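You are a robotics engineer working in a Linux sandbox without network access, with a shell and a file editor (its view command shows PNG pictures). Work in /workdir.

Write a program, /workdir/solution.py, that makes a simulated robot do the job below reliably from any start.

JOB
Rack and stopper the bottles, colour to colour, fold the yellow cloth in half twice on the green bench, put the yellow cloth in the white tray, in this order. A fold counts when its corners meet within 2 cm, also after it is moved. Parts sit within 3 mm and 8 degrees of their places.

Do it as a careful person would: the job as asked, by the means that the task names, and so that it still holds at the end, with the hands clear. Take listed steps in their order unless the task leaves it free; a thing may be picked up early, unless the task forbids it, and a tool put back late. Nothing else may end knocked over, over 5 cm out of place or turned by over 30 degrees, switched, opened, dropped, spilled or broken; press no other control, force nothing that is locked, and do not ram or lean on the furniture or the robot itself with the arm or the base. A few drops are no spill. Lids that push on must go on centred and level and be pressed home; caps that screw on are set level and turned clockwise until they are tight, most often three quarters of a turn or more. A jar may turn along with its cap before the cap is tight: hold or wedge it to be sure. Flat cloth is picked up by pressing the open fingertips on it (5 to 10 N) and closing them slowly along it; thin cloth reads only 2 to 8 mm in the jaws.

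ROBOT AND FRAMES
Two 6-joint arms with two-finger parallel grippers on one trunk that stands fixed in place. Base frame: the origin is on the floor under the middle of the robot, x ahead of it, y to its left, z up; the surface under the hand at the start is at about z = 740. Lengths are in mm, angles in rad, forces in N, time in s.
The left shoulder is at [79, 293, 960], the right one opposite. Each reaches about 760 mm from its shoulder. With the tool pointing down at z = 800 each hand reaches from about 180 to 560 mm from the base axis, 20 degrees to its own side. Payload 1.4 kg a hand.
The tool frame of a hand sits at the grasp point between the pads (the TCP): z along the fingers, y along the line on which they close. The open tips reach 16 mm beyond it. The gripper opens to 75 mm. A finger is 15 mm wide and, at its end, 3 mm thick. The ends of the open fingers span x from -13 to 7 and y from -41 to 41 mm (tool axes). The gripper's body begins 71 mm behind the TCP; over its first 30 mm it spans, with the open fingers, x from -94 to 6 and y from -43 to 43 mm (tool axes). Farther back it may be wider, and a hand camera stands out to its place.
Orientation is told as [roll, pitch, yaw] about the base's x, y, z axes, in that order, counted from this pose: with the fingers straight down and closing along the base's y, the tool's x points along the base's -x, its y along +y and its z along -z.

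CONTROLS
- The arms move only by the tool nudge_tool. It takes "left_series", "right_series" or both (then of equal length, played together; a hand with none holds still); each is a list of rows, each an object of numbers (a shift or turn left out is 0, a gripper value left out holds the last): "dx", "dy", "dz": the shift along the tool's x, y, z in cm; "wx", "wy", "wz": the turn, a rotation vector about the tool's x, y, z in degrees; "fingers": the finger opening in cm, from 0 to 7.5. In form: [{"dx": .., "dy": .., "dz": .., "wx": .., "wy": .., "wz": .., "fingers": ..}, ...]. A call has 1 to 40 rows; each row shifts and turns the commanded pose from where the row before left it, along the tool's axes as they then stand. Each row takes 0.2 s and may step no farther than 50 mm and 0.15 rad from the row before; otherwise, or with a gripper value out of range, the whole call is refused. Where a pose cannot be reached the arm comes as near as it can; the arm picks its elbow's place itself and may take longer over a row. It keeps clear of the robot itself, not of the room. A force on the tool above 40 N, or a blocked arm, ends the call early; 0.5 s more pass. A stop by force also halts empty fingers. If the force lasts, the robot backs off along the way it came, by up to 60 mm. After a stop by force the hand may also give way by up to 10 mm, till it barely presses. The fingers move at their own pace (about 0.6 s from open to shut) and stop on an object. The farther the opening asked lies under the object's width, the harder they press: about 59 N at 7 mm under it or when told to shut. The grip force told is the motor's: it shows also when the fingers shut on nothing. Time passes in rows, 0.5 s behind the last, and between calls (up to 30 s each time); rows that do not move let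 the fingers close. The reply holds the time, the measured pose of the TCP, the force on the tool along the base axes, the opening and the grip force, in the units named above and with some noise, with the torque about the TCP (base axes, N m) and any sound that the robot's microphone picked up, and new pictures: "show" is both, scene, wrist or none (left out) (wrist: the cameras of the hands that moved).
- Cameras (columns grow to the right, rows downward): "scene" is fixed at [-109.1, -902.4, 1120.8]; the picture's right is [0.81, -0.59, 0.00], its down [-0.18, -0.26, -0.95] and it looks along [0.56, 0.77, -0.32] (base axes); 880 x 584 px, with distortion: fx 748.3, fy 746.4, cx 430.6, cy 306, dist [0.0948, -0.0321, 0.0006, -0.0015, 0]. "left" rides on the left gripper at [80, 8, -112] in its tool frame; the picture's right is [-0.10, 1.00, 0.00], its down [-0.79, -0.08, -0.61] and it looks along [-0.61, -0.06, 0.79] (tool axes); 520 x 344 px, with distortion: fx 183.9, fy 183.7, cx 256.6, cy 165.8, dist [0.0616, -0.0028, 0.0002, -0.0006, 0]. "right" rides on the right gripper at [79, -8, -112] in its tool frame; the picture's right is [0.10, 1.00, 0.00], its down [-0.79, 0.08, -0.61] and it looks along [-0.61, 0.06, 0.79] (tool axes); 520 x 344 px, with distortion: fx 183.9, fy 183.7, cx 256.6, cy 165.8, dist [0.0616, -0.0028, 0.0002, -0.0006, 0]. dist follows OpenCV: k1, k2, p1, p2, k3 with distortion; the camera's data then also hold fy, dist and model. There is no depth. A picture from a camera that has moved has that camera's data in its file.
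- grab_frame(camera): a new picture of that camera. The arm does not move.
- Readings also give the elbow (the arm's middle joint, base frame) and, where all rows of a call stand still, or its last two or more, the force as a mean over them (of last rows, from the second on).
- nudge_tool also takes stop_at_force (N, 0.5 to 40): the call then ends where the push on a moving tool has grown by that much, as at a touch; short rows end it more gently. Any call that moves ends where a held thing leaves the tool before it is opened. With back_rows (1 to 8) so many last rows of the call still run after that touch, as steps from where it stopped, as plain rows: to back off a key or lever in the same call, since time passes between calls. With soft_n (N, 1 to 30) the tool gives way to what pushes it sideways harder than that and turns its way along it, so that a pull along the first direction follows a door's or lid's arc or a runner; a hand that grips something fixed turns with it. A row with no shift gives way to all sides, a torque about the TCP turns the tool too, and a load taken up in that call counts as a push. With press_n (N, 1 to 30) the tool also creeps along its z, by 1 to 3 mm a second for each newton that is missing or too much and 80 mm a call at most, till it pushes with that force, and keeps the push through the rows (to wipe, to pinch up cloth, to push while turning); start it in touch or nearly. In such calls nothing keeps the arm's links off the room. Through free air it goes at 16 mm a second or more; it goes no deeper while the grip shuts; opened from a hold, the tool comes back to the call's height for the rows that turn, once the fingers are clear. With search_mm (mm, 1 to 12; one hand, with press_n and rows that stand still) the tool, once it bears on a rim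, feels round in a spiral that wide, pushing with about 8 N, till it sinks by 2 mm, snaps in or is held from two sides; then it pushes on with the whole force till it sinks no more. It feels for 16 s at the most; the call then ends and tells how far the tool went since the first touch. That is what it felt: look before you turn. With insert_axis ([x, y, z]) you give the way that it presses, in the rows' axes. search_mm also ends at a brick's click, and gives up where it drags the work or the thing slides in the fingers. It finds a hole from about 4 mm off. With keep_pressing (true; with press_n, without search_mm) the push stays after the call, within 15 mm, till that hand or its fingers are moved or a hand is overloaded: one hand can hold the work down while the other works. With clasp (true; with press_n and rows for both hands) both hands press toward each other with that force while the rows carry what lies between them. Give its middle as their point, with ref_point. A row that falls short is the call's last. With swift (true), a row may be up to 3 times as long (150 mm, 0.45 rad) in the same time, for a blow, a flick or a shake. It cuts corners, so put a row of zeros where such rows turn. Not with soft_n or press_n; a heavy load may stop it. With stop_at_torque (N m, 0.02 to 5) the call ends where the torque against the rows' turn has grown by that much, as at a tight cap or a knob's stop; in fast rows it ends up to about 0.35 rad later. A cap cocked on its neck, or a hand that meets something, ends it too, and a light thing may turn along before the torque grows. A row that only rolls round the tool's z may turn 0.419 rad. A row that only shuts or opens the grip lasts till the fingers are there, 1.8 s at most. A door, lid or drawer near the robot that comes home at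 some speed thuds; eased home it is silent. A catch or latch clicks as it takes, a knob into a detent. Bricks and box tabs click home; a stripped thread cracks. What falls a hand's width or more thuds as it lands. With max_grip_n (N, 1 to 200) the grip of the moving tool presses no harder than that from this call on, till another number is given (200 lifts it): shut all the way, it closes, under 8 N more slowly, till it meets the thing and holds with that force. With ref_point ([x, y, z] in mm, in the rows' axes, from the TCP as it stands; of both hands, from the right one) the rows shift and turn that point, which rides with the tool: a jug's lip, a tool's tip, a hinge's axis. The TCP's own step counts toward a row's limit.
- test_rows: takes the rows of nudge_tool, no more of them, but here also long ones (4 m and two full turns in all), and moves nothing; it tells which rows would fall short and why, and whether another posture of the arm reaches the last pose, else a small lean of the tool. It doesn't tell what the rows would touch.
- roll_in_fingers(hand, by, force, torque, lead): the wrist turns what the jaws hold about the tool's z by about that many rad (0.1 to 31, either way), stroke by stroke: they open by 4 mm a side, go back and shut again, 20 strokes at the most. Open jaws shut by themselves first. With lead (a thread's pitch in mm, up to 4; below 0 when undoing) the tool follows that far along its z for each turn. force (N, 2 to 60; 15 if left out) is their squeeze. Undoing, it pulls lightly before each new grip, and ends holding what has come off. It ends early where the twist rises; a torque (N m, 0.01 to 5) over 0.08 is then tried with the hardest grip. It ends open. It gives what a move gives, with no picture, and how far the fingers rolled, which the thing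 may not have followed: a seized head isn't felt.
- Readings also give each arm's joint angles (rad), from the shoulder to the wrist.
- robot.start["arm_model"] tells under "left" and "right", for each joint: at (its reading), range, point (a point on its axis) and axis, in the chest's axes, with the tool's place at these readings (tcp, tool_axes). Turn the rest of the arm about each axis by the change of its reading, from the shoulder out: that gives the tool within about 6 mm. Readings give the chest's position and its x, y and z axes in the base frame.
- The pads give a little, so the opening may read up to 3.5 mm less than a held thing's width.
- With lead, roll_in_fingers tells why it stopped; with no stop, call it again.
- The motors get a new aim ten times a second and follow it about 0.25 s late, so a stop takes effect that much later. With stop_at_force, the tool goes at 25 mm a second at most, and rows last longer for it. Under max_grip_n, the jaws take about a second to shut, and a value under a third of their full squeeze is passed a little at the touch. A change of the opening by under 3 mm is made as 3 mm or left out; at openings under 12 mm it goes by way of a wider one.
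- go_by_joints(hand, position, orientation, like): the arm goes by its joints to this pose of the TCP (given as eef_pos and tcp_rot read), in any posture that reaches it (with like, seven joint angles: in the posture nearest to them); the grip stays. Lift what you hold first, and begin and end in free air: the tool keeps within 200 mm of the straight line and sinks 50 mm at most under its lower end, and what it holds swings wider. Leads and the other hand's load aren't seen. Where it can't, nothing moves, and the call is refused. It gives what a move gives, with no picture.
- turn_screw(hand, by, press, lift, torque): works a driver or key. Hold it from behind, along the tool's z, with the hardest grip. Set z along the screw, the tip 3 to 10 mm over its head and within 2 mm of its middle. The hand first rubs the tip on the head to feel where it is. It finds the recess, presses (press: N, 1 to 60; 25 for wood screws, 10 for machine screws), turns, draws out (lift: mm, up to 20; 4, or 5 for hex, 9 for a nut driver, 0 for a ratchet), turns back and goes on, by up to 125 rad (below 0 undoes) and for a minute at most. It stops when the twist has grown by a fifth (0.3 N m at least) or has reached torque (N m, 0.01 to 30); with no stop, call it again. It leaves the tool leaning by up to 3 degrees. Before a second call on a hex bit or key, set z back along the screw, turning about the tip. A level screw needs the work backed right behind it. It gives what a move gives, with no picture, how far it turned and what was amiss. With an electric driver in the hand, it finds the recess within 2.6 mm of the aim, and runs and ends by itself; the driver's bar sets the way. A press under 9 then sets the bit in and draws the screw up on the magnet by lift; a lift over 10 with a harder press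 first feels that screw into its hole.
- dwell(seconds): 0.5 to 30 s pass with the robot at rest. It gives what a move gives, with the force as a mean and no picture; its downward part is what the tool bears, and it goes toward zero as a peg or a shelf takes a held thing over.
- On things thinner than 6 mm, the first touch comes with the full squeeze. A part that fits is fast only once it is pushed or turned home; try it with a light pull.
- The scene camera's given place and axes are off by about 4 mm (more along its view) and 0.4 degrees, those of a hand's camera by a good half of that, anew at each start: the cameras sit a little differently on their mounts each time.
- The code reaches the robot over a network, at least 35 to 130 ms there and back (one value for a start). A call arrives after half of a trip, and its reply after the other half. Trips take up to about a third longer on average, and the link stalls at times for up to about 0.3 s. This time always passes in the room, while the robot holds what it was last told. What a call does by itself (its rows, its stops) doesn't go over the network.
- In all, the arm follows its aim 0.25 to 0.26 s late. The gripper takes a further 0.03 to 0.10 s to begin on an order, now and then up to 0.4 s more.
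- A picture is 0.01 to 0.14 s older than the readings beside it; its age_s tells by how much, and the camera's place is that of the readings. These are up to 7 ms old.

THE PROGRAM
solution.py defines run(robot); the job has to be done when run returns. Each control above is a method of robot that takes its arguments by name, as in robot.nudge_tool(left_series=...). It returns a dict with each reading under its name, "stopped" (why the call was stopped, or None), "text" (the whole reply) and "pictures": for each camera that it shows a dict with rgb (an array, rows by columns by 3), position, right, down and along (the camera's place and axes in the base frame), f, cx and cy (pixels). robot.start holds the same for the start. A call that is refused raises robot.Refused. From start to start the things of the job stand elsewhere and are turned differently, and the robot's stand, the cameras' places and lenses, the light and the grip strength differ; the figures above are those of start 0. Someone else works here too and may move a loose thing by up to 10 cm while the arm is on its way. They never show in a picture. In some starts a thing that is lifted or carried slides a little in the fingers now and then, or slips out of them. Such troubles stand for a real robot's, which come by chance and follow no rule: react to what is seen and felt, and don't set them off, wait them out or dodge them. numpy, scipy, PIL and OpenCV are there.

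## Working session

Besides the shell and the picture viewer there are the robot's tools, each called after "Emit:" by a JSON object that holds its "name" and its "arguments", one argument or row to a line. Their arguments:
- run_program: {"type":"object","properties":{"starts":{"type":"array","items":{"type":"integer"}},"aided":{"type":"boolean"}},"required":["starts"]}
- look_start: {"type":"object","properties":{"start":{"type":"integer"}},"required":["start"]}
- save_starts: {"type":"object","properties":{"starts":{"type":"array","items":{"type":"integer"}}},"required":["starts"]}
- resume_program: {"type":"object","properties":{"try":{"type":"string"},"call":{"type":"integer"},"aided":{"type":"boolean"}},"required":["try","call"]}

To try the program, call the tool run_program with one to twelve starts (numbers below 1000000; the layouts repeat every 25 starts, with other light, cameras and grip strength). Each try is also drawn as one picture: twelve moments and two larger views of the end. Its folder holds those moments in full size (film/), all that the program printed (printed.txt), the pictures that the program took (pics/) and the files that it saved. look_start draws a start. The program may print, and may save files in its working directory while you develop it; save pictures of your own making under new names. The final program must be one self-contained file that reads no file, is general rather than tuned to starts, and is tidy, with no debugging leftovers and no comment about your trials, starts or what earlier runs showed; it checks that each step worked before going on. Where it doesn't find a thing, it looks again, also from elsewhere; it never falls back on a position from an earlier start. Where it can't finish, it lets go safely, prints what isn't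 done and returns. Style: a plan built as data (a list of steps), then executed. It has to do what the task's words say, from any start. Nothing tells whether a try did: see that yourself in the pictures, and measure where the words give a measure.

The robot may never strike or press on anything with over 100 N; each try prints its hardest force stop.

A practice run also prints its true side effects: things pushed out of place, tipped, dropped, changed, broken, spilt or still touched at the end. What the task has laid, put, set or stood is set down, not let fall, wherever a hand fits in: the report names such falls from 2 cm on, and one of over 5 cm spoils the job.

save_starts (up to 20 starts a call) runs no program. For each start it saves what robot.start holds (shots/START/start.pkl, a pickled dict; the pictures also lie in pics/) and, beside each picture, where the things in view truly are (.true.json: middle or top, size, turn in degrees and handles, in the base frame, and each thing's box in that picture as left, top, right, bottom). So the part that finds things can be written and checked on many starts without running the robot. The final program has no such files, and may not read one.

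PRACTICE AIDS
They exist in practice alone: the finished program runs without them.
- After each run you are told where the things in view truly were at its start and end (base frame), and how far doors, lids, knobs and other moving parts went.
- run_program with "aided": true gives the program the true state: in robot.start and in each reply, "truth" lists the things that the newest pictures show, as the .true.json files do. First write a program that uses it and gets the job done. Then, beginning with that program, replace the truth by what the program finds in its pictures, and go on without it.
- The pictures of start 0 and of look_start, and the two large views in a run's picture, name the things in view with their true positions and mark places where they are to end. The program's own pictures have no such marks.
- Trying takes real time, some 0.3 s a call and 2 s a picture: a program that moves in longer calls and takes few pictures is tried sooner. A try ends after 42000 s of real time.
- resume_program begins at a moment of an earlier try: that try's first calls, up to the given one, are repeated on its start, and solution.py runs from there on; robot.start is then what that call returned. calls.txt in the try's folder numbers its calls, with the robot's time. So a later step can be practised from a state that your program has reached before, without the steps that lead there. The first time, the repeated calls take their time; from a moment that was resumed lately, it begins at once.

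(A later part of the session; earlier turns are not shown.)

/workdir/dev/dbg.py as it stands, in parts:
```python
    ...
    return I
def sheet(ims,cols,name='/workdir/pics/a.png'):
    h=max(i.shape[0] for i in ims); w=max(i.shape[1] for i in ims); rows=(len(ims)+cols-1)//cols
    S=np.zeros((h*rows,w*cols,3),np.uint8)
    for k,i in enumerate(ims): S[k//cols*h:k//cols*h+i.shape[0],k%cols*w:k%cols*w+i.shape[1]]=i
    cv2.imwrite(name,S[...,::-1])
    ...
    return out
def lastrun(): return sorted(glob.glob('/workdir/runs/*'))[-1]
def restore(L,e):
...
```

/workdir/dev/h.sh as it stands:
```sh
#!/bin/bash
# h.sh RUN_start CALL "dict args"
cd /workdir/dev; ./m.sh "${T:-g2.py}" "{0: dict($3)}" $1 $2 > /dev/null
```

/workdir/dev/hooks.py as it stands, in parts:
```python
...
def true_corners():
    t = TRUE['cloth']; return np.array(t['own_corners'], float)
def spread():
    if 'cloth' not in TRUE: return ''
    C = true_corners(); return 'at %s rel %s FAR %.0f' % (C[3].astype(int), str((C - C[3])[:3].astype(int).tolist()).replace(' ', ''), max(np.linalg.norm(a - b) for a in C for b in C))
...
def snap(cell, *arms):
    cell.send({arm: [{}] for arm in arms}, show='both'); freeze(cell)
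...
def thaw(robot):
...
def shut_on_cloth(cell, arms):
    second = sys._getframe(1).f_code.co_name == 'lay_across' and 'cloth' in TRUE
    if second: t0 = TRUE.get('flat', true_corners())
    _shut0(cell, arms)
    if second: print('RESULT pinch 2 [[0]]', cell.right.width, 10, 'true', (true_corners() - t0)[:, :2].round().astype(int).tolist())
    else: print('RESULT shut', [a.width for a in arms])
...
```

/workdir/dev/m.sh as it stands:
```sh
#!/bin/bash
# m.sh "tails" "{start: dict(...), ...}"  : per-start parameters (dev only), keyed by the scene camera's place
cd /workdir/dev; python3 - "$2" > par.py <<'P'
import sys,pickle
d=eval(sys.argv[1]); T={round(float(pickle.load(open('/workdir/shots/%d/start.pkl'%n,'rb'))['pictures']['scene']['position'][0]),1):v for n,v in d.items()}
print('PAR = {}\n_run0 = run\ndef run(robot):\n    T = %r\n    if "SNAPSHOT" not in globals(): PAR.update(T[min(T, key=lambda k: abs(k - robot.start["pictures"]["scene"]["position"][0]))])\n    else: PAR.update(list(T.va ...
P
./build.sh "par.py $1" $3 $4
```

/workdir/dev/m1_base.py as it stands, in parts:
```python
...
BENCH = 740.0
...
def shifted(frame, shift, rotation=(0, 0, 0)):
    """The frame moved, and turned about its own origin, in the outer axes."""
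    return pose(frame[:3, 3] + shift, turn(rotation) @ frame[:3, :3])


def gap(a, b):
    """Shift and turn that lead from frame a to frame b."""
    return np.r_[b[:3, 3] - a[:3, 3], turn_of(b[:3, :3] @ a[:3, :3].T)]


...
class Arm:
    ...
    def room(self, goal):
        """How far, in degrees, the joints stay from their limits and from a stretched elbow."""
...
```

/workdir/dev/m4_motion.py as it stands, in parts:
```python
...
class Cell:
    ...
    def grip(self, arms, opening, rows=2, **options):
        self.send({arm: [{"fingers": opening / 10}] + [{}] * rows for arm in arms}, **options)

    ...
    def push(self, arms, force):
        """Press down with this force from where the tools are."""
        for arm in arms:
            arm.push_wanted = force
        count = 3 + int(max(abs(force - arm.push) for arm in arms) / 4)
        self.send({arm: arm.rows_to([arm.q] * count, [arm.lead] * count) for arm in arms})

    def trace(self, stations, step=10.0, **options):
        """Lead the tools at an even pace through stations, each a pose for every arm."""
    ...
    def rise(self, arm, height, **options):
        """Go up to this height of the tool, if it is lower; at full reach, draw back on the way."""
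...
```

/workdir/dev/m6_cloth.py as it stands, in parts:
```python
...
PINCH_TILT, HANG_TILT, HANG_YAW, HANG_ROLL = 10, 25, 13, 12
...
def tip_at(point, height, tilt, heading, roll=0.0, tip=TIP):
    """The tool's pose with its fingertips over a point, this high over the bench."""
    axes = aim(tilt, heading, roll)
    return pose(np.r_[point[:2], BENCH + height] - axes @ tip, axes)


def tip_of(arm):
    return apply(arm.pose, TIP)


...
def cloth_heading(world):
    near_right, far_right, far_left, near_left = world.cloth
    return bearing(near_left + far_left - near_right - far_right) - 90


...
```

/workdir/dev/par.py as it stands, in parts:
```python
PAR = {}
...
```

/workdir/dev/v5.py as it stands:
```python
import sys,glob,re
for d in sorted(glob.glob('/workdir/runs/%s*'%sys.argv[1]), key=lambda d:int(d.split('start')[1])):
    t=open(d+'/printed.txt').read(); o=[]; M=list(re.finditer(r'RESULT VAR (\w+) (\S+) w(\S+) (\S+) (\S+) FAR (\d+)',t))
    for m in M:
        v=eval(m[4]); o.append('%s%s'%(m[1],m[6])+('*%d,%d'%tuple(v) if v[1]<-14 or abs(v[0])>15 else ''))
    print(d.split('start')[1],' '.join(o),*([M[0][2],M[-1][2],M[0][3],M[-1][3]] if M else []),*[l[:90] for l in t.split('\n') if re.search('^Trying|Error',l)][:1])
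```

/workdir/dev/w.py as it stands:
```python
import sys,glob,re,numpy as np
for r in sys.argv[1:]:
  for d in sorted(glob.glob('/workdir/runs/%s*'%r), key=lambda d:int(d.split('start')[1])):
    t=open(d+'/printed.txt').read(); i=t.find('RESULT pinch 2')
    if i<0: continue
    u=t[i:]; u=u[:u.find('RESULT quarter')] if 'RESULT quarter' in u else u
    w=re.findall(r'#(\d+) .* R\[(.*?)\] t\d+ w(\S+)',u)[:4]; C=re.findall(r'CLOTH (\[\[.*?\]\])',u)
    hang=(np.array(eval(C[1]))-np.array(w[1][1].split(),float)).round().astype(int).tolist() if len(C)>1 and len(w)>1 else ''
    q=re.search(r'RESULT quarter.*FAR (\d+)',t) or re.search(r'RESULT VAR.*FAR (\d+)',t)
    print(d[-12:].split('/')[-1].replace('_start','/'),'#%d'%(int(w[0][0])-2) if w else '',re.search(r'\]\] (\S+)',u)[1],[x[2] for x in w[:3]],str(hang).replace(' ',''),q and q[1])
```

Emit:
{"name": "run_program", "arguments": {
  "starts": [100,101,102,103,104,105,106,107,108,109,110,111],
  "aided": true
}}

```text
start 100: the program ran to its end; ended at 353 s after 112 calls; force stops 0; side effects: none; picture: runs/121_start100/film.png
truly, at the start (base frame, mm): bottle rack middle [440.0, 160.0, 753.0], turned -90.0 degrees; red density bottle middle [638.0, 95.0, 783.0], turned -90.0 degrees; red stopper middle [569.0, 167.0, 765.0], turned -90.0 degrees; blue density bottle middle [639.0, 239.0, 783.0], turned -90.0 degrees; blue stopper middle [568.0, 95.0, 765.0], turned -90.0 degrees; black density bottle middle [639.0, 167.0, 783.0], turned -90.0 degrees; black stopper middle [569.0, 239.0, 765.0], turned -90.0 degrees; yellow cloth middle [514.0, -160.0, 741.0], its own corners [[367.0, -326.0, 741.0], [664.0, -329.0, 742.0], [662.0, 10.0, 741.0], [364.0, 6.0, 746.0]], 100%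 lying open; green bench top [520.0, -160.0, 740.0], turned -90.0 degrees; cloth tray top [510.0, -490.0, 744.0], turned -90.0 degrees
truly, at the end (base frame, mm): bottle rack middle [440.0, 160.0, 753.0], turned -90.0 degrees; red density bottle middle [638.0, 95.0, 783.0], turned -90.0 degrees; red stopper middle [569.0, 167.0, 765.0], turned -90.0 degrees; blue density bottle middle [639.0, 239.0, 783.0], turned -90.0 degrees; blue stopper middle [568.0, 95.0, 765.0], turned -90.0 degrees; black density bottle middle [639.0, 167.0, 783.0], turned -90.0 degrees; black stopper middle [569.0, 239.0, 765.0], turned -90.0 degrees; yellow cloth middle [392.0, -220.0, 744.0], its own corners [[491.0, -180.0, 743.0], [491.0, -186.0, 741.0], [493.0, -182.0, 745.0], [484.0, -173.0, 743.0]], 26% lying open; green bench top [520.0, -160.0, 740.0], turned -90.0 degrees; cloth tray top [510.0, -490.0, 744.0], turned -90.0 degrees; white tray middle [510.0, -490.0, 752.0], turned -90.0 degrees; density bottle leaflet middle [785.0, -198.0, 873.0], turned -95.0 degrees

start 101: the program ran to its end; ended at 351 s after 116 calls; force stops 0; side effects: none; picture: runs/121_start101/film.png
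truly, at the start (base frame, mm): bottle rack middle [440.0, 310.0, 753.0], turned -90.0 degrees; red density bottle middle [626.0, 237.0, 783.0], turned -90.0 degrees; red stopper middle [556.0, 309.0, 765.0], turned -90.0 degrees; blue density bottle middle [626.0, 381.0, 783.0], turned -90.0 degrees; blue stopper middle [556.0, 237.0, 765.0], turned -90.0 degrees; black density bottle middle [626.0, 309.0, 783.0], turned -90.0 degrees; black stopper middle [556.0, 381.0, 765.0], turned -90.0 degrees; yellow cloth middle [514.0, -10.0, 741.0], its own corners [[367.0, -176.0, 741.0], [664.0, -179.0, 742.0], [662.0, 160.0, 741.0], [364.0, 156.0, 746.0]], 100% lying open; green bench top [520.0, -10.0, 740.0], turned -90.0 degrees; cloth tray top [510.0, -340.0, 744.0], turned -90.0 degrees; white tray middle [510.0, -340.0, 752.0], turned -90.0 degrees
truly, at the end (base frame, mm): bottle rack middle [440.0, 310.0, 753.0], turned -90.0 degrees; red density bottle middle [626.0, 237.0, 783.0], turned -90.0 degrees; red stopper middle [556.0, 309.0, 765.0], turned -90.0 degrees; blue density bottle middle [626.0, 381.0, 783.0], turned -90.0 degrees; blue stopper middle [556.0, 237.0, 765.0], turned -90.0 degrees; black density bottle middle [626.0, 309.0, 783.0], turned -90.0 degrees; black stopper middle [556.0, 381.0, 765.0], turned -90.0 degrees; yellow cloth middle [424.0, -72.0, 744.0], its own corners [[522.0, -32.0, 743.0], [522.0, -38.0, 741.0], [523.0, -26.0, 745.0], [518.0, -25.0, 743.0]], 26% lying open; green bench top [520.0, -10.0, 740.0], turned -90.0 degrees; cloth tray top [510.0, -340.0, 744.0], turned -90.0 degrees; white tray middle [510.0, -340.0, 752.0], turned -90.0 degrees; density bottle leaflet middle [784.0, -37.0, 873.0], turned -91.0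 degrees

start 102: the program ran to its end; ended at 326 s after 106 calls; force stops 0; side effects: none; picture: runs/121_start102/film.png
truly, at the start (base frame, mm): bottle rack middle [440.0, 260.0, 753.0], turned -90.0 degrees; red density bottle middle [637.0, 177.0, 783.0], turned -90.0 degrees; red stopper middle [568.0, 249.0, 765.0], turned -90.0 degrees; blue density bottle middle [638.0, 321.0, 783.0], turned -90.0 degrees; blue stopper middle [567.0, 177.0, 765.0], turned -90.0 degrees; black density bottle middle [638.0, 249.0, 783.0], turned -90.0 degrees; black stopper middle [568.0, 321.0, 765.0], turned -90.0 degrees; yellow cloth middle [514.0, -60.0, 741.0], its own corners [[367.0, -226.0, 741.0], [664.0, -229.0, 742.0], [662.0, 110.0, 741.0], [364.0, 106.0, 746.0]], 100% lying open; green bench top [520.0, -60.0, 740.0], turned -90.0 degrees; cloth tray top [510.0, -390.0, 744.0], turned -90.0 degrees; bottle tray middle [608.0, 249.0, 748.0], turned -90.0 degrees; white tray middle [510.0, -390.0, 752.0], turned -90.0 degrees
truly, at the end (base frame, mm): bottle rack middle [440.0, 260.0, 753.0], turned -90.0 degrees; red density bottle middle [637.0, 177.0, 783.0], turned -90.0 degrees; red stopper middle [568.0, 249.0, 765.0], turned -90.0 degrees; blue density bottle middle [638.0, 321.0, 783.0], turned -90.0 degrees; blue stopper middle [567.0, 177.0, 765.0], turned -90.0 degrees; black density bottle middle [638.0, 249.0, 783.0], turned -90.0 degrees; black stopper middle [568.0, 321.0, 765.0], turned -90.0 degrees; yellow cloth middle [389.0, -121.0, 744.0], its own corners [[482.0, -73.0, 742.0], [482.0, -77.0, 741.0], [487.0, -72.0, 744.0], [483.0, -71.0, 743.0]], 27% lying open; green bench top [520.0, -60.0, 740.0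], turned -90.0 degrees; cloth tray top [510.0, -390.0, 744.0], turned -90.0 degrees; white tray middle [510.0, -390.0, 752.0], turned -90.0 degrees; density bottle leaflet middle [793.0, -115.0, 873.0], turned -89.0 degrees

start 103: the program ran to its end; ended at 337 s after 106 calls; force stops 0; side effects: none; picture: runs/121_start103/film.png
truly, at the start (base frame, mm): bottle rack middle [440.0, 210.0, 753.0], turned -90.0 degrees; red density bottle middle [641.0, 131.0, 783.0], turned -86.0 degrees; red stopper middle [566.0, 198.0, 765.0], turned -86.0 degrees; blue density bottle middle [631.0, 275.0, 783.0], turned -86.0 degrees; blue stopper middle [571.0, 126.0, 765.0], turned -86.0 degrees; black density bottle middle [636.0, 203.0, 783.0], turned -86.0 degrees; black stopper middle [561.0, 270.0, 765.0], turned -86.0 degrees; yellow cloth middle [514.0, -110.0, 741.0], its own corners [[367.0, -276.0, 741.0], [664.0, -279.0, 742.0], [662.0, 60.0, 741.0], [364.0, 56.0, 746.0]], 100% lying open; green bench top [520.0, -110.0, 740.0], turned -90.0 degrees; cloth tray top [510.0, -440.0, 744.0], turned -90.0 degrees; white tray middle [510.0, -440.0, 752.0], turned -90.0 degrees
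truly, at the end (base frame, mm): bottle rack middle [440.0, 210.0, 753.0], turned -90.0 degrees; red density bottle middle [641.0, 131.0, 783.0], turned -86.0 degrees; red stopper middle [566.0, 198.0, 765.0], turned -86.0 degrees; blue density bottle middle [631.0, 275.0, 783.0], turned -86.0 degrees; blue stopper middle [571.0, 126.0, 765.0], turned -86.0 degrees; black density bottle middle [636.0, 203.0, 783.0], turned -86.0 degrees; black stopper middle [561.0, 270.0, 765.0], turned -86.0 degrees; yellow cloth middle [388.0, -173.0, 744.0], its own corners [[480.0, -125.0, 742.0], [479.0, -131.0, 741.0], [489.0, -127.0, 744.0], [485.0, -129.0, 742.0]], 27% lying open; green bench top [520.0, -110.0, 740.0], turned -90.0 degrees; cloth tray top [510.0, -440.0, 744.0], turned -90.0 degrees; white tray middle [510.0, -440.0, 752.0], turned -90.0 degrees; density bottle leaflet middle [805.0, -110.0, 873.0], turned -90.0 degrees

start 104: the program ran to its end; ended at 332 s after 106 calls; force stops 0; side effects: none; picture: runs/121_start104/film.png
truly, at the start (base frame, mm): bottle rack middle [440.0, 260.0, 753.0], turned -90.0 degrees; red density bottle middle [624.0, 176.0, 783.0], turned -89.0 degrees; red stopper middle [553.0, 247.0, 765.0], turned -89.0 degrees; blue density bottle middle [622.0, 320.0, 783.0], turned -89.0 degrees; blue stopper middle [554.0, 175.0, 765.0], turned -89.0 degrees; black density bottle middle [623.0, 248.0, 783.0], turned -89.0 degrees; black stopper middle [552.0, 319.0, 765.0], turned -89.0 degrees; yellow cloth middle [514.0, -60.0, 741.0], its own corners [[367.0, -226.0, 741.0], [664.0, -229.0, 742.0], [662.0, 110.0, 741.0], [364.0, 106.0, 746.0]], 100% lying open; green bench top [520.0, -60.0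, 740.0], turned -90.0 degrees; cloth tray top [510.0, -390.0, 744.0], turned -90.0 degrees
truly, at the end (base frame, mm): bottle rack middle [440.0, 260.0, 753.0], turned -90.0 degrees; red density bottle middle [624.0, 176.0, 783.0], turned -89.0 degrees; red stopper middle [553.0, 247.0, 765.0], turned -89.0 degrees; blue density bottle middle [622.0, 320.0, 783.0], turned -89.0 degrees; blue stopper middle [554.0, 175.0, 765.0], turned -89.0 degrees; black density bottle middle [623.0, 248.0, 783.0], turned -89.0 degrees; black stopper middle [552.0, 319.0, 765.0], turned -89.0 degrees; yellow cloth middle [388.0, -119.0, 744.0], its own corners [[483.0, -72.0, 741.0], [420.0, -101.0, 741.0], [488.0, -74.0, 743.0], [486.0, -75.0, 742.0]], 27% lying open; green bench top [520.0, -60.0, 740.0], turned -90.0 degrees; cloth tray top [510.0, -390.0, 744.0], turned -90.0 degrees; white tray middle [510.0, -390.0, 752.0], turned -90.0 degrees; density bottle leaflet middle [788.0, -33.0, 873.0], turned -89.0 degrees; triaxial cell base middle [461.0, -355.0, 469.0], turned -90.0 degrees

start 105: the program ran to its end; ended at 346 s after 110 calls; force stops 0; side effects: none; picture: runs/121_start105/film.png
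truly, at the start (base frame, mm): bottle rack middle [440.0, 360.0, 753.0], turned -90.0 degrees; red density bottle middle [620.0, 288.0, 783.0], turned -90.0 degrees; red stopper middle [550.0, 360.0, 765.0], turned -90.0 degrees; blue density bottle middle [620.0, 432.0, 783.0], turned -90.0 degrees; blue stopper middle [550.0, 288.0, 765.0], turned -90.0 degrees; black density bottle middle [620.0, 360.0, 783.0], turned -90.0 degrees; black stopper middle [550.0, 432.0, 765.0], turned -90.0 degrees; yellow cloth middle [514.0, 40.0, 741.0], its own corners [[367.0, -126.0, 741.0], [664.0, -129.0, 742.0], [662.0, 210.0, 741.0], [364.0, 206.0, 746.0]], 100% lying open; green bench top [520.0, 40.0, 740.0], turned -90.0 degrees; cloth tray top [510.0, -290.0, 744.0], turned -90.0 degrees; white tray middle [510.0, -290.0, 752.0], turned -90.0 degrees
truly, at the end (base frame, mm): bottle rack middle [440.0, 360.0, 753.0], turned -90.0 degrees; red density bottle middle [620.0, 288.0, 783.0], turned -90.0 degrees; red stopper middle [550.0, 360.0, 765.0], turned -90.0 degrees; blue density bottle middle [620.0, 432.0, 783.0], turned -90.0 degrees; blue stopper middle [550.0, 288.0, 765.0], turned -90.0 degrees; black density bottle middle [620.0, 360.0, 783.0], turned -90.0 degrees; black stopper middle [550.0, 432.0, 765.0], turned -90.0 degrees; yellow cloth middle [378.0, -17.0, 744.0], its own corners [[464.0, 44.0, 743.0], [468.0, 36.0, 741.0], [462.0, 52.0, 745.0], [461.0, 47.0, 743.0]], 27% lying open; green bench top [520.0, 40.0, 740.0], turned -90.0 degrees; cloth tray top [510.0, -290.0, 744.0], turned -90.0 degrees; white tray middle [510.0, -290.0, 752.0], turned -90.0 degrees; density bottle leaflet middle [784.0, -31.0, 873.0], turned -89.0 degrees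; bottle tray middle [590.0, 360.0, 748.0], turned -90.0 degrees

start 106: the program ran to its end; ended at 354 s after 117 calls; force stops 0; side effects: none; picture: runs/121_start106/film.png
truly, at the start (base frame, mm): bottle rack middle [440.0, 310.0, 753.0], turned -90.0 degrees; red density bottle middle [626.0, 231.0, 783.0], turned -89.0 degrees; red stopper middle [555.0, 303.0, 765.0], turned -89.0 degrees; blue density bottle middle [624.0, 375.0, 783.0], turned -89.0 degrees; blue stopper middle [556.0, 231.0, 765.0], turned -89.0 degrees; black density bottle middle [625.0, 303.0, 783.0], turned -89.0 degrees; black stopper middle [554.0, 375.0, 765.0], turned -89.0 degrees; yellow cloth middle [514.0, -10.0, 741.0], its own corners [[367.0, -176.0, 741.0], [664.0, -179.0, 742.0], [662.0, 160.0, 741.0], [364.0, 156.0, 746.0]], 100% lying open; green bench top [520.0, -10.0, 740.0], turned -90.0 degrees; cloth tray top [510.0, -340.0, 744.0], turned -90.0 degrees; white tray middle [510.0, -340.0, 752.0], turned -90.0 degrees
truly, at the end (base frame, mm): bottle rack middle [440.0, 310.0, 753.0], turned -90.0 degrees; red density bottle middle [626.0, 231.0, 783.0], turned -89.0 degrees; red stopper middle [555.0, 303.0, 765.0], turned -89.0 degrees; blue density bottle middle [624.0, 375.0, 783.0], turned -89.0 degrees; blue stopper middle [556.0, 231.0, 765.0], turned -89.0 degrees; black density bottle middle [625.0, 303.0, 783.0], turned -89.0 degrees; black stopper middle [554.0, 375.0, 765.0], turned -89.0 degrees; yellow cloth middle [395.0, -73.0, 744.0], its own corners [[491.0, -30.0, 742.0], [492.0, -34.0, 741.0], [493.0, -25.0, 744.0], [490.0, -27.0, 743.0]], 27% lying open; green bench top [520.0, -10.0, 740.0], turned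 -90.0 degrees; cloth tray top [510.0, -340.0, 744.0], turned -90.0 degrees; white tray middle [510.0, -340.0, 752.0], turned -90.0 degrees; density bottle leaflet middle [794.0, 33.0, 873.0], turned -89.0 degrees; bottle tray middle [595.0, 303.0, 748.0], turned -89.0 degrees
truly, parts that move: chest of test sheets this monday drawer slides from 0 (shut) to 260 (open) mm: 0 at the start, 0 to 0 on the way, 0 at the end

start 107: the program ran to its end; ended at 332 s after 104 calls; force stops 0; side effects: none; picture: runs/121_start107/film.png
truly, at the start (base frame, mm): bottle rack middle [440.0, 360.0, 753.0], turned -90.0 degrees; red density bottle middle [622.0, 281.0, 783.0], turned -92.0 degrees; red stopper middle [554.0, 355.0, 765.0], turned -92.0 degrees; blue density bottle middle [626.0, 425.0, 783.0], turned -92.0 degrees; blue stopper middle [552.0, 284.0, 765.0], turned -92.0 degrees; black density bottle middle [624.0, 353.0, 783.0], turned -92.0 degrees; black stopper middle [556.0, 427.0, 765.0], turned -92.0 degrees; yellow cloth middle [514.0, 40.0, 741.0], its own corners [[367.0, -126.0, 741.0], [664.0, -129.0, 742.0], [662.0, 210.0, 741.0], [364.0, 206.0, 746.0]], 100% lying open; green bench top [520.0, 40.0, 740.0], turned -90.0 degrees; cloth tray top [510.0, -290.0, 744.0], turned -90.0 degrees; white tray middle [510.0, -290.0, 752.0], turned -90.0 degrees
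truly, at the end (base frame, mm): bottle rack middle [440.0, 360.0, 753.0], turned -90.0 degrees; red density bottle middle [622.0, 281.0, 783.0], turned -92.0 degrees; red stopper middle [554.0, 355.0, 765.0], turned -92.0 degrees; blue density bottle middle [626.0, 425.0, 783.0], turned -92.0 degrees; blue stopper middle [552.0, 284.0, 765.0], turned -92.0 degrees; black density bottle middle [624.0, 353.0, 783.0], turned -92.0 degrees; black stopper middle [556.0, 427.0, 765.0], turned -92.0 degrees; yellow cloth middle [434.0, -25.0, 744.0], its own corners [[533.0, 13.0, 743.0], [533.0, 8.0, 741.0], [533.0, 23.0, 745.0], [528.0, 19.0, 743.0]], 27% lying open; green bench top [520.0, 40.0, 740.0], turned -90.0 degrees; cloth tray top [510.0, -290.0, 744.0], turned -90.0 degrees; white tray middle [510.0, -290.0, 752.0], turned -90.0 degrees; density bottle leaflet middle [801.0, 39.0, 873.0], turned -90.0 degrees; bottle tray middle [594.0, 354.0, 748.0], turned -92.0 degrees

start 108: the program ran to its end; ended at 348 s after 118 calls; force stops 0; side effects: none; picture: runs/121_start108/film.png
truly, at the start (base frame, mm): bottle rack middle [440.0, 210.0, 753.0], turned -90.0 degrees; red density bottle middle [632.0, 119.0, 783.0], turned -90.0 degrees; red stopper middle [562.0, 191.0, 765.0], turned -90.0 degrees; blue density bottle middle [631.0, 263.0, 783.0], turned -90.0 degrees; blue stopper middle [562.0, 119.0, 765.0], turned -90.0 degrees; black density bottle middle [632.0, 191.0, 783.0], turned -90.0 degrees; black stopper middle [561.0, 263.0, 765.0], turned -90.0 degrees; yellow cloth middle [514.0, -110.0, 741.0], its own corners [[367.0, -276.0, 741.0], [664.0, -279.0, 742.0], [662.0, 60.0, 741.0], [364.0, 56.0, 746.0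]], 100% lying open; green bench top [520.0, -110.0, 740.0], turned -90.0 degrees; cloth tray top [510.0, -440.0, 744.0], turned -90.0 degrees; white tray middle [510.0, -440.0, 752.0], turned -90.0 degrees
truly, at the end (base frame, mm): bottle rack middle [440.0, 210.0, 753.0], turned -90.0 degrees; red density bottle middle [632.0, 119.0, 783.0], turned -90.0 degrees; red stopper middle [562.0, 191.0, 765.0], turned -90.0 degrees; blue density bottle middle [631.0, 263.0, 783.0], turned -90.0 degrees; blue stopper middle [562.0, 119.0, 765.0], turned -90.0 degrees; black density bottle middle [632.0, 191.0, 783.0], turned -90.0 degrees; black stopper middle [561.0, 263.0, 765.0], turned -90.0 degrees; yellow cloth middle [390.0, -177.0, 744.0], its own corners [[486.0, -133.0, 742.0], [487.0, -138.0, 741.0], [487.0, -128.0, 744.0], [485.0, -130.0, 743.0]], 27% lying open; green bench top [520.0, -110.0, 740.0], turned -90.0 degrees; cloth tray top [510.0, -440.0, 744.0], turned -90.0 degrees; white tray middle [510.0, -440.0, 752.0], turned -90.0 degrees; density bottle leaflet middle [800.0, -125.0, 873.0], turned -88.0 degrees

start 109: the program ran to its end; ended at 352 s after 114 calls; force stops 0; side effects: none; picture: runs/121_start109/film.png
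truly, at the start (base frame, mm): bottle rack middle [440.0, 310.0, 753.0], turned -90.0 degrees; red density bottle middle [639.0, 221.0, 783.0], turned -87.0 degrees; red stopper middle [565.0, 289.0, 765.0], turned -87.0 degrees; blue density bottle middle [631.0, 365.0, 783.0], turned -87.0 degrees; blue stopper middle [569.0, 217.0, 765.0], turned -87.0 degrees; black density bottle middle [635.0, 293.0, 783.0], turned -87.0 degrees; black stopper middle [561.0, 361.0, 765.0], turned -87.0 degrees; yellow cloth middle [514.0, -10.0, 741.0], its own corners [[367.0, -176.0, 741.0], [664.0, -179.0, 742.0], [662.0, 160.0, 741.0], [364.0, 156.0, 746.0]], 100% lying open; green bench top [520.0, -10.0, 740.0], turned -90.0 degrees; cloth tray top [510.0, -340.0, 744.0], turned -90.0 degrees; bottle tray middle [605.0, 291.0, 748.0], turned -87.0 degrees; white tray middle [510.0, -340.0, 752.0], turned -90.0 degrees
truly, at the end (base frame, mm): bottle rack middle [440.0, 310.0, 753.0], turned -90.0 degrees; red density bottle middle [639.0, 221.0, 783.0], turned -87.0 degrees; red stopper middle [565.0, 289.0, 765.0], turned -87.0 degrees; blue density bottle middle [631.0, 365.0, 783.0], turned -87.0 degrees; blue stopper middle [569.0, 217.0, 765.0], turned -87.0 degrees; black density bottle middle [635.0, 293.0, 783.0], turned -87.0 degrees; black stopper middle [561.0, 361.0, 765.0], turned -87.0 degrees; yellow cloth middle [408.0, -71.0, 745.0], its own corners [[489.0, -7.0, 742.0], [496.0, -19.0, 741.0], [502.0, -13.0, 744.0], [498.0, -10.0, 743.0]], 27% lying open; green bench top [520.0, -10.0, 740.0], turned -90.0 degrees; cloth tray top [510.0, -340.0, 744.0], turned -90.0 degrees; white tray middle [510.0, -340.0, 752.0], turned -90.0 degrees; density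 bottle leaflet middle [805.0, -10.0, 873.0], turned -90.0 degrees

start 110: the program ran to its end; ended at 348 s after 120 calls; force stops 0; side effects: none; picture: runs/121_start110/film.png
truly, at the start (base frame, mm): bottle rack middle [440.0, 260.0, 753.0], turned -90.0 degrees; red density bottle middle [639.0, 187.0, 783.0], turned -89.0 degrees; red stopper middle [567.0, 257.0, 765.0], turned -89.0 degrees; blue density bottle middle [635.0, 331.0, 783.0], turned -89.0 degrees; blue stopper middle [569.0, 185.0, 765.0], turned -89.0 degrees; black density bottle middle [637.0, 259.0, 783.0], turned -89.0 degrees; black stopper middle [565.0, 329.0, 765.0], turned -89.0 degrees; yellow cloth middle [514.0, -60.0, 741.0], its own corners [[367.0, -226.0, 741.0], [664.0, -229.0, 742.0], [662.0, 110.0, 741.0], [364.0, 106.0, 746.0]], 100% lying open; green bench top [520.0, -60.0, 740.0], turned -90.0 degrees; cloth tray top [510.0, -390.0, 744.0], turned -90.0 degrees; bottle tray middle [607.0, 258.0, 748.0], turned -89.0 degrees; white tray middle [510.0, -390.0, 752.0], turned -90.0 degrees
truly, at the end (base frame, mm): bottle rack middle [440.0, 260.0, 753.0], turned -90.0 degrees; red density bottle middle [639.0, 187.0, 783.0], turned -89.0 degrees; red stopper middle [567.0, 257.0, 765.0], turned -89.0 degrees; blue density bottle middle [635.0, 331.0, 783.0], turned -89.0 degrees; blue stopper middle [569.0, 185.0, 765.0], turned -89.0 degrees; black density bottle middle [637.0, 259.0, 783.0], turned -89.0 degrees; black stopper middle [565.0, 329.0, 765.0], turned -89.0 degrees; yellow cloth middle [425.0, -126.0, 744.0], its own corners [[522.0, -81.0, 743.0], [523.0, -88.0, 741.0], [524.0, -80.0, 744.0], [518.0, -76.0, 743.0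]], 27% lying open; green bench top [520.0, -60.0, 740.0], turned -90.0 degrees; cloth tray top [510.0, -390.0, 744.0], turned -90.0 degrees; white tray middle [510.0, -390.0, 752.0], turned -90.0 degrees; density bottle leaflet middle [798.0, -44.0, 873.0], turned -90.0 degrees

start 111: the program ran to its end; ended at 370 s after 123 calls; force stops 0; side effects: none; picture: runs/121_start111/film.png
truly, at the start (base frame, mm): bottle rack middle [440.0, 260.0, 753.0], turned -90.0 degrees; red density bottle middle [630.0, 167.0, 783.0], turned -89.0 degrees; red stopper middle [559.0, 238.0, 765.0], turned -89.0 degrees; blue density bottle middle [627.0, 311.0, 783.0], turned -89.0 degrees; blue stopper middle [560.0, 166.0, 765.0], turned -89.0 degrees; black density bottle middle [629.0, 239.0, 783.0], turned -89.0 degrees; black stopper middle [557.0, 310.0, 765.0], turned -89.0 degrees; yellow cloth middle [514.0, -60.0, 741.0], its own corners [[367.0, -226.0, 741.0], [664.0, -229.0, 742.0], [662.0, 110.0, 741.0], [364.0, 106.0, 746.0]], 100% lying open; green bench top [520.0, -60.0, 740.0], turned -90.0 degrees; cloth tray top [510.0, -390.0, 744.0], turned -90.0 degrees; white tray middle [510.0, -390.0, 752.0], turned -90.0 degrees
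truly, at the end (base frame, mm): bottle rack middle [440.0, 260.0, 753.0], turned -90.0 degrees; red density bottle middle [630.0, 167.0, 783.0], turned -89.0 degrees; red stopper middle [559.0, 238.0, 765.0], turned -89.0 degrees; blue density bottle middle [627.0, 311.0, 783.0], turned -89.0 degrees; blue stopper middle [560.0, 166.0, 765.0], turned -89.0 degrees; black density bottle middle [629.0, 239.0, 783.0], turned -89.0 degrees; black stopper middle [557.0, 310.0, 765.0], turned -89.0 degrees; yellow cloth middle [393.0, -121.0, 744.0], its own corners [[492.0, -84.0, 742.0], [491.0, -91.0, 741.0], [498.0, -84.0, 744.0], [492.0, -81.0, 743.0]], 27% lying open; green bench top [520.0, -60.0, 740.0], turned -90.0 degrees; cloth tray top [510.0, -390.0, 744.0], turned -90.0 degrees; white tray middle [510.0, -390.0, 752.0], turned -90.0 degrees; density bottle leaflet middle [798.0, -60.0, 873.0], turned -91.0 degrees
```

```bash
cd /workdir/dev; python3 v5.py 121; ./c.sh 121 | cut -c1-100
```

```text
100 T11 A10 D8 Y10 T8 A12 D14 Y12 T10 A13 D15 Y15 [90,1,-133] [98,-35,-121] 4.1 3.7
101 Y12 T13 A15 D14 Y16 T10 A11 D12 Y13 T10 A13 D13 [88,-40,-122] [94,6,-125] 3.3 3.3
102 A8 D8 Y10 T9 A10 D8 Y10 T6 A10 D8 Y10 T8 [99,-4,-123] [90,2,-133] 3.5 3.2
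103 D17 Y11 T10 A10 D11 Y11 T11 A10 D12 Y11 T12 A10 [102,-10,-122] [102,6,-119] 4.3 3.1
104 D77*-55,-35 Y73*-61,-28 T72*-61,-30 A72*-62,-28 D71*-62,-28 Y72*-63,-27 T74*-63,-29 A72*-63,-28 D74*-63,-29 Y75*-64,-28 T73*-62,-29 A73*-63,-29 [102,-12,-121] [51,-41,-120] 4.2 3.8
105 A18 D12 Y12 T9 A33*16,-29 D11 Y9 T9 A9 D10 Y11 T18 [87,-2,-136] [71,1,-147] 3.4 3.4
106 D9 Y10 T9 A10 D10 Y11 T9 A12 D10 Y11 T8 A10 [99,-17,-123] [102,0,-122] 3.4 3.1
107 Y13 T10 A15 D15 Y16 T11 A17 D15 Y16 T9 A14 D15 [81,-59,-126] [101,2,-128] 3.4 3.2
108 D11 Y11 T9 A12 D11 Y12 T10 A10 D10 Y10 T8 A10 [100,-8,-122] [104,2,-120] 3.4 3.1
109 Y17 T37*18,-32 A37*17,-33 D14 Y15 T38*18,-34 A40*18,-36 D14 Y15 T39*18,-35 A41*17,-37 D15 [81,-11,-140] [82,18,-140] 5.0 5.0
110 Y9 T9 A12 D11 Y12 T10 A11 D10 Y12 T11 A12 D12 [87,-55,-121] [103,11,-122] 4.0 3.8
111 T10 A9 D9 Y10 T9 A8 D10 Y9 T9 A11 D9 Y10 [85,-3,-136] [94,-35,-125] 4.2 3.6 Trying to find the cloth and the tray: cannot find the white tray.
121/100 |  | f1 R5,-3 L4,-1 | in35,2 | p 25,29/25,30 w4.1
121/101 |  | f1 R6,-3 L2,0 | in34,1 | p 10,21/10,22 w6.6
121/102 |  | f1 R7,-2 L2,-1 | in36,0 | p 24,30/24,30 w3.5
121/103 |  | f1 R5,-2 L2,0 | in37,0 | p 14,24/14,24 w5.3
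121/104 |  | f1 R8,-1 L2,1 | in36,1 | p 11,22/11,22 w4.8 | tie rod nut [607.0, -453.0, 462.0] [607.0
121/105 |  | f1 R5,-1 L2,1 | in37,2 | p 8,20/9,22 w3.8
121/106 |  | f1 R6,-2 L3,1 | in36,1 | p 11,22/11,24 w4.9
121/107 |  | f1 R5,-2 L3,0 | in34,0 | p 12,22/11,22 w6.3
121/108 |  | f1 R7,-2 L2,0 | in34,0 | p 10,22/10,22 w5.7
121/109 |  | f1 R8,-2 L2,1 | in36,2 | p 10,20/11,20 w5.4
121/110 |  | f1 R7,-2 L2,0 | in36,0 | p 14,24/14,25 w4.6
121/111 |  | f1 R6,-3 L3,-1 | in34,3 | p 20,27/20,28 w4.5 |  find the cloth and the tray: cannot fin
```

```bash
cd /workdir/dev; python3 w.py 121 | cut -d' ' -f1-3 | tr '\n' ' '
cat > g17.py <<'P'
def main(robot):
    cell = thaw(robot); arm = cell.right; heading = cloth_heading(cell.world)
    shut_on_cloth(cell, [arm]); cell.push([arm], 0); point = tip_of(arm)[:2]
    def at(x, y, h, tilt, yaw, roll=HANG_ROLL):
        poses = [tip_at(point + [x, y], h, tilt, yaw, roll) for roll in range(roll, 50, 3)]
        return next((goal for goal in poses if arm.room(goal) > 15), poses[-1])
    def say():
        t = tip_of(arm); print('RESULT VAR', (t - [0, 0, BENCH]).round(), str((true_corners() - [t[0], t[1], BENCH]).round().astype(int).tolist()).replace(' ', ''))
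        if PAR.get('pics'): snap(cell, arm)
    for k, v in enumerate(PAR['v']):
        x0, y0, h0, tilt, yaw = v[0][:5]; r = v[0][5:]
        up = [tip_at(point, 30, PINCH_TILT, heading), tip_at(point + [0, 20], 120, tilt, heading, 10)] if k == 0 else [tip_at(point + [0, -60], 120, 20, 5, 15)]
        cell.trace([{arm: s} for s in up + [at(x0, 70, 200, tilt, yaw, *r), at(x0, y0 + 5, 200, tilt, yaw, *r), at(*v[0])]], step=9); say()
        stations = [at(*p) for p in v[1:]] + [tip_at(point + [v[-1][0], -140], 12, PINCH_TILT, 4, 32)]
        if PAR.get('pics'):
            a = arm.pose
            for b in stations[:-1]:
                g = gap(a, b); n = int(np.linalg.norm(g[:3]) / 30) + 1
                for i in range(1, n + 1): cell.trace([{arm: shifted(a, g[:3] * i / n, g[3:] * i / n)}], step=9); say()
                a = b
            stations = stations[-1:]
        cell.trace([{arm: s} for s in stations], step=9); print('RESULT VAR', v, spread().split('rel ')[1])
    cell.grip([arm], 24); cell.rise(arm, BENCH + 125)
P
cat > sv.py <<'P'
import json,glob,sys,subprocess,numpy as np,pickle
# sv.py cols [zoom]: side views of the last run, cropped round the cloth
d=sorted(glob.glob('/workdir/runs/*'))[-1]; fs=sorted(glob.glob(d+'/pics/*scene.png'))
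import cv2
ims=[]; z=float(sys.argv[2]) if len(sys.argv)>2 else 1.6; c=int(sys.argv[1])
for f in fs:
    I=cv2.imread(f); h=cv2.cvtColor(I,cv2.COLOR_BGR2HSV); m=((h[...,0]>17)&(h[...,0]<32)&(h[...,1]>130)&(h[...,2]>70)).astype(np.uint8)
    n,l,s,ce=cv2.connectedComponentsWithStats(m); k=1+np.argmax(s[1:,4]); x,y=ce[k]
    J=cv2.resize(cv2.getRectSubPix(I,(200,180),(float(x),float(y))),None,fx=z,fy=z,interpolation=cv2.INTER_CUBIC)
    W=cv2.resize(cv2.imread(f.replace('scene','right'))[:200,150:400],(J.shape[1],J.shape[1]*4//5)); J=np.vstack([J,W]); cv2.putText(J,f.split('/')[-1][:3],(4,18),0,.6,(0,0,255),2); ims.append(J)
while len(ims)%c: ims.append(0*ims[0])
cv2.imwrite('/workdir/pics/a.png',np.vstack([np.hstack(ims[i:i+c]) for i in range(0,len(ims),c)]))
P
N=$(python3 w.py 121_start104 | cut -d' ' -f2 | tr -d '#'); echo $N; T=g17.py ./h.sh 121_start104 $N "pics=1,v=[[(-30,155,188,25,13),(40,70,160,25,13),(35,-45,118,25,13)]]"
```

```text
121/100 #72 4.1 121/101 #78 6.6 121/102 #66 3.5 121/103 #66 5.3 121/104 #66 4.8 121/105 #74 3.8 121/106 #78 4.9 121/107 #68 6.3 121/108 #78 5.7 121/109 #74 5.4 121/110 #80 4.6 121/111 #83 4.5 66
```

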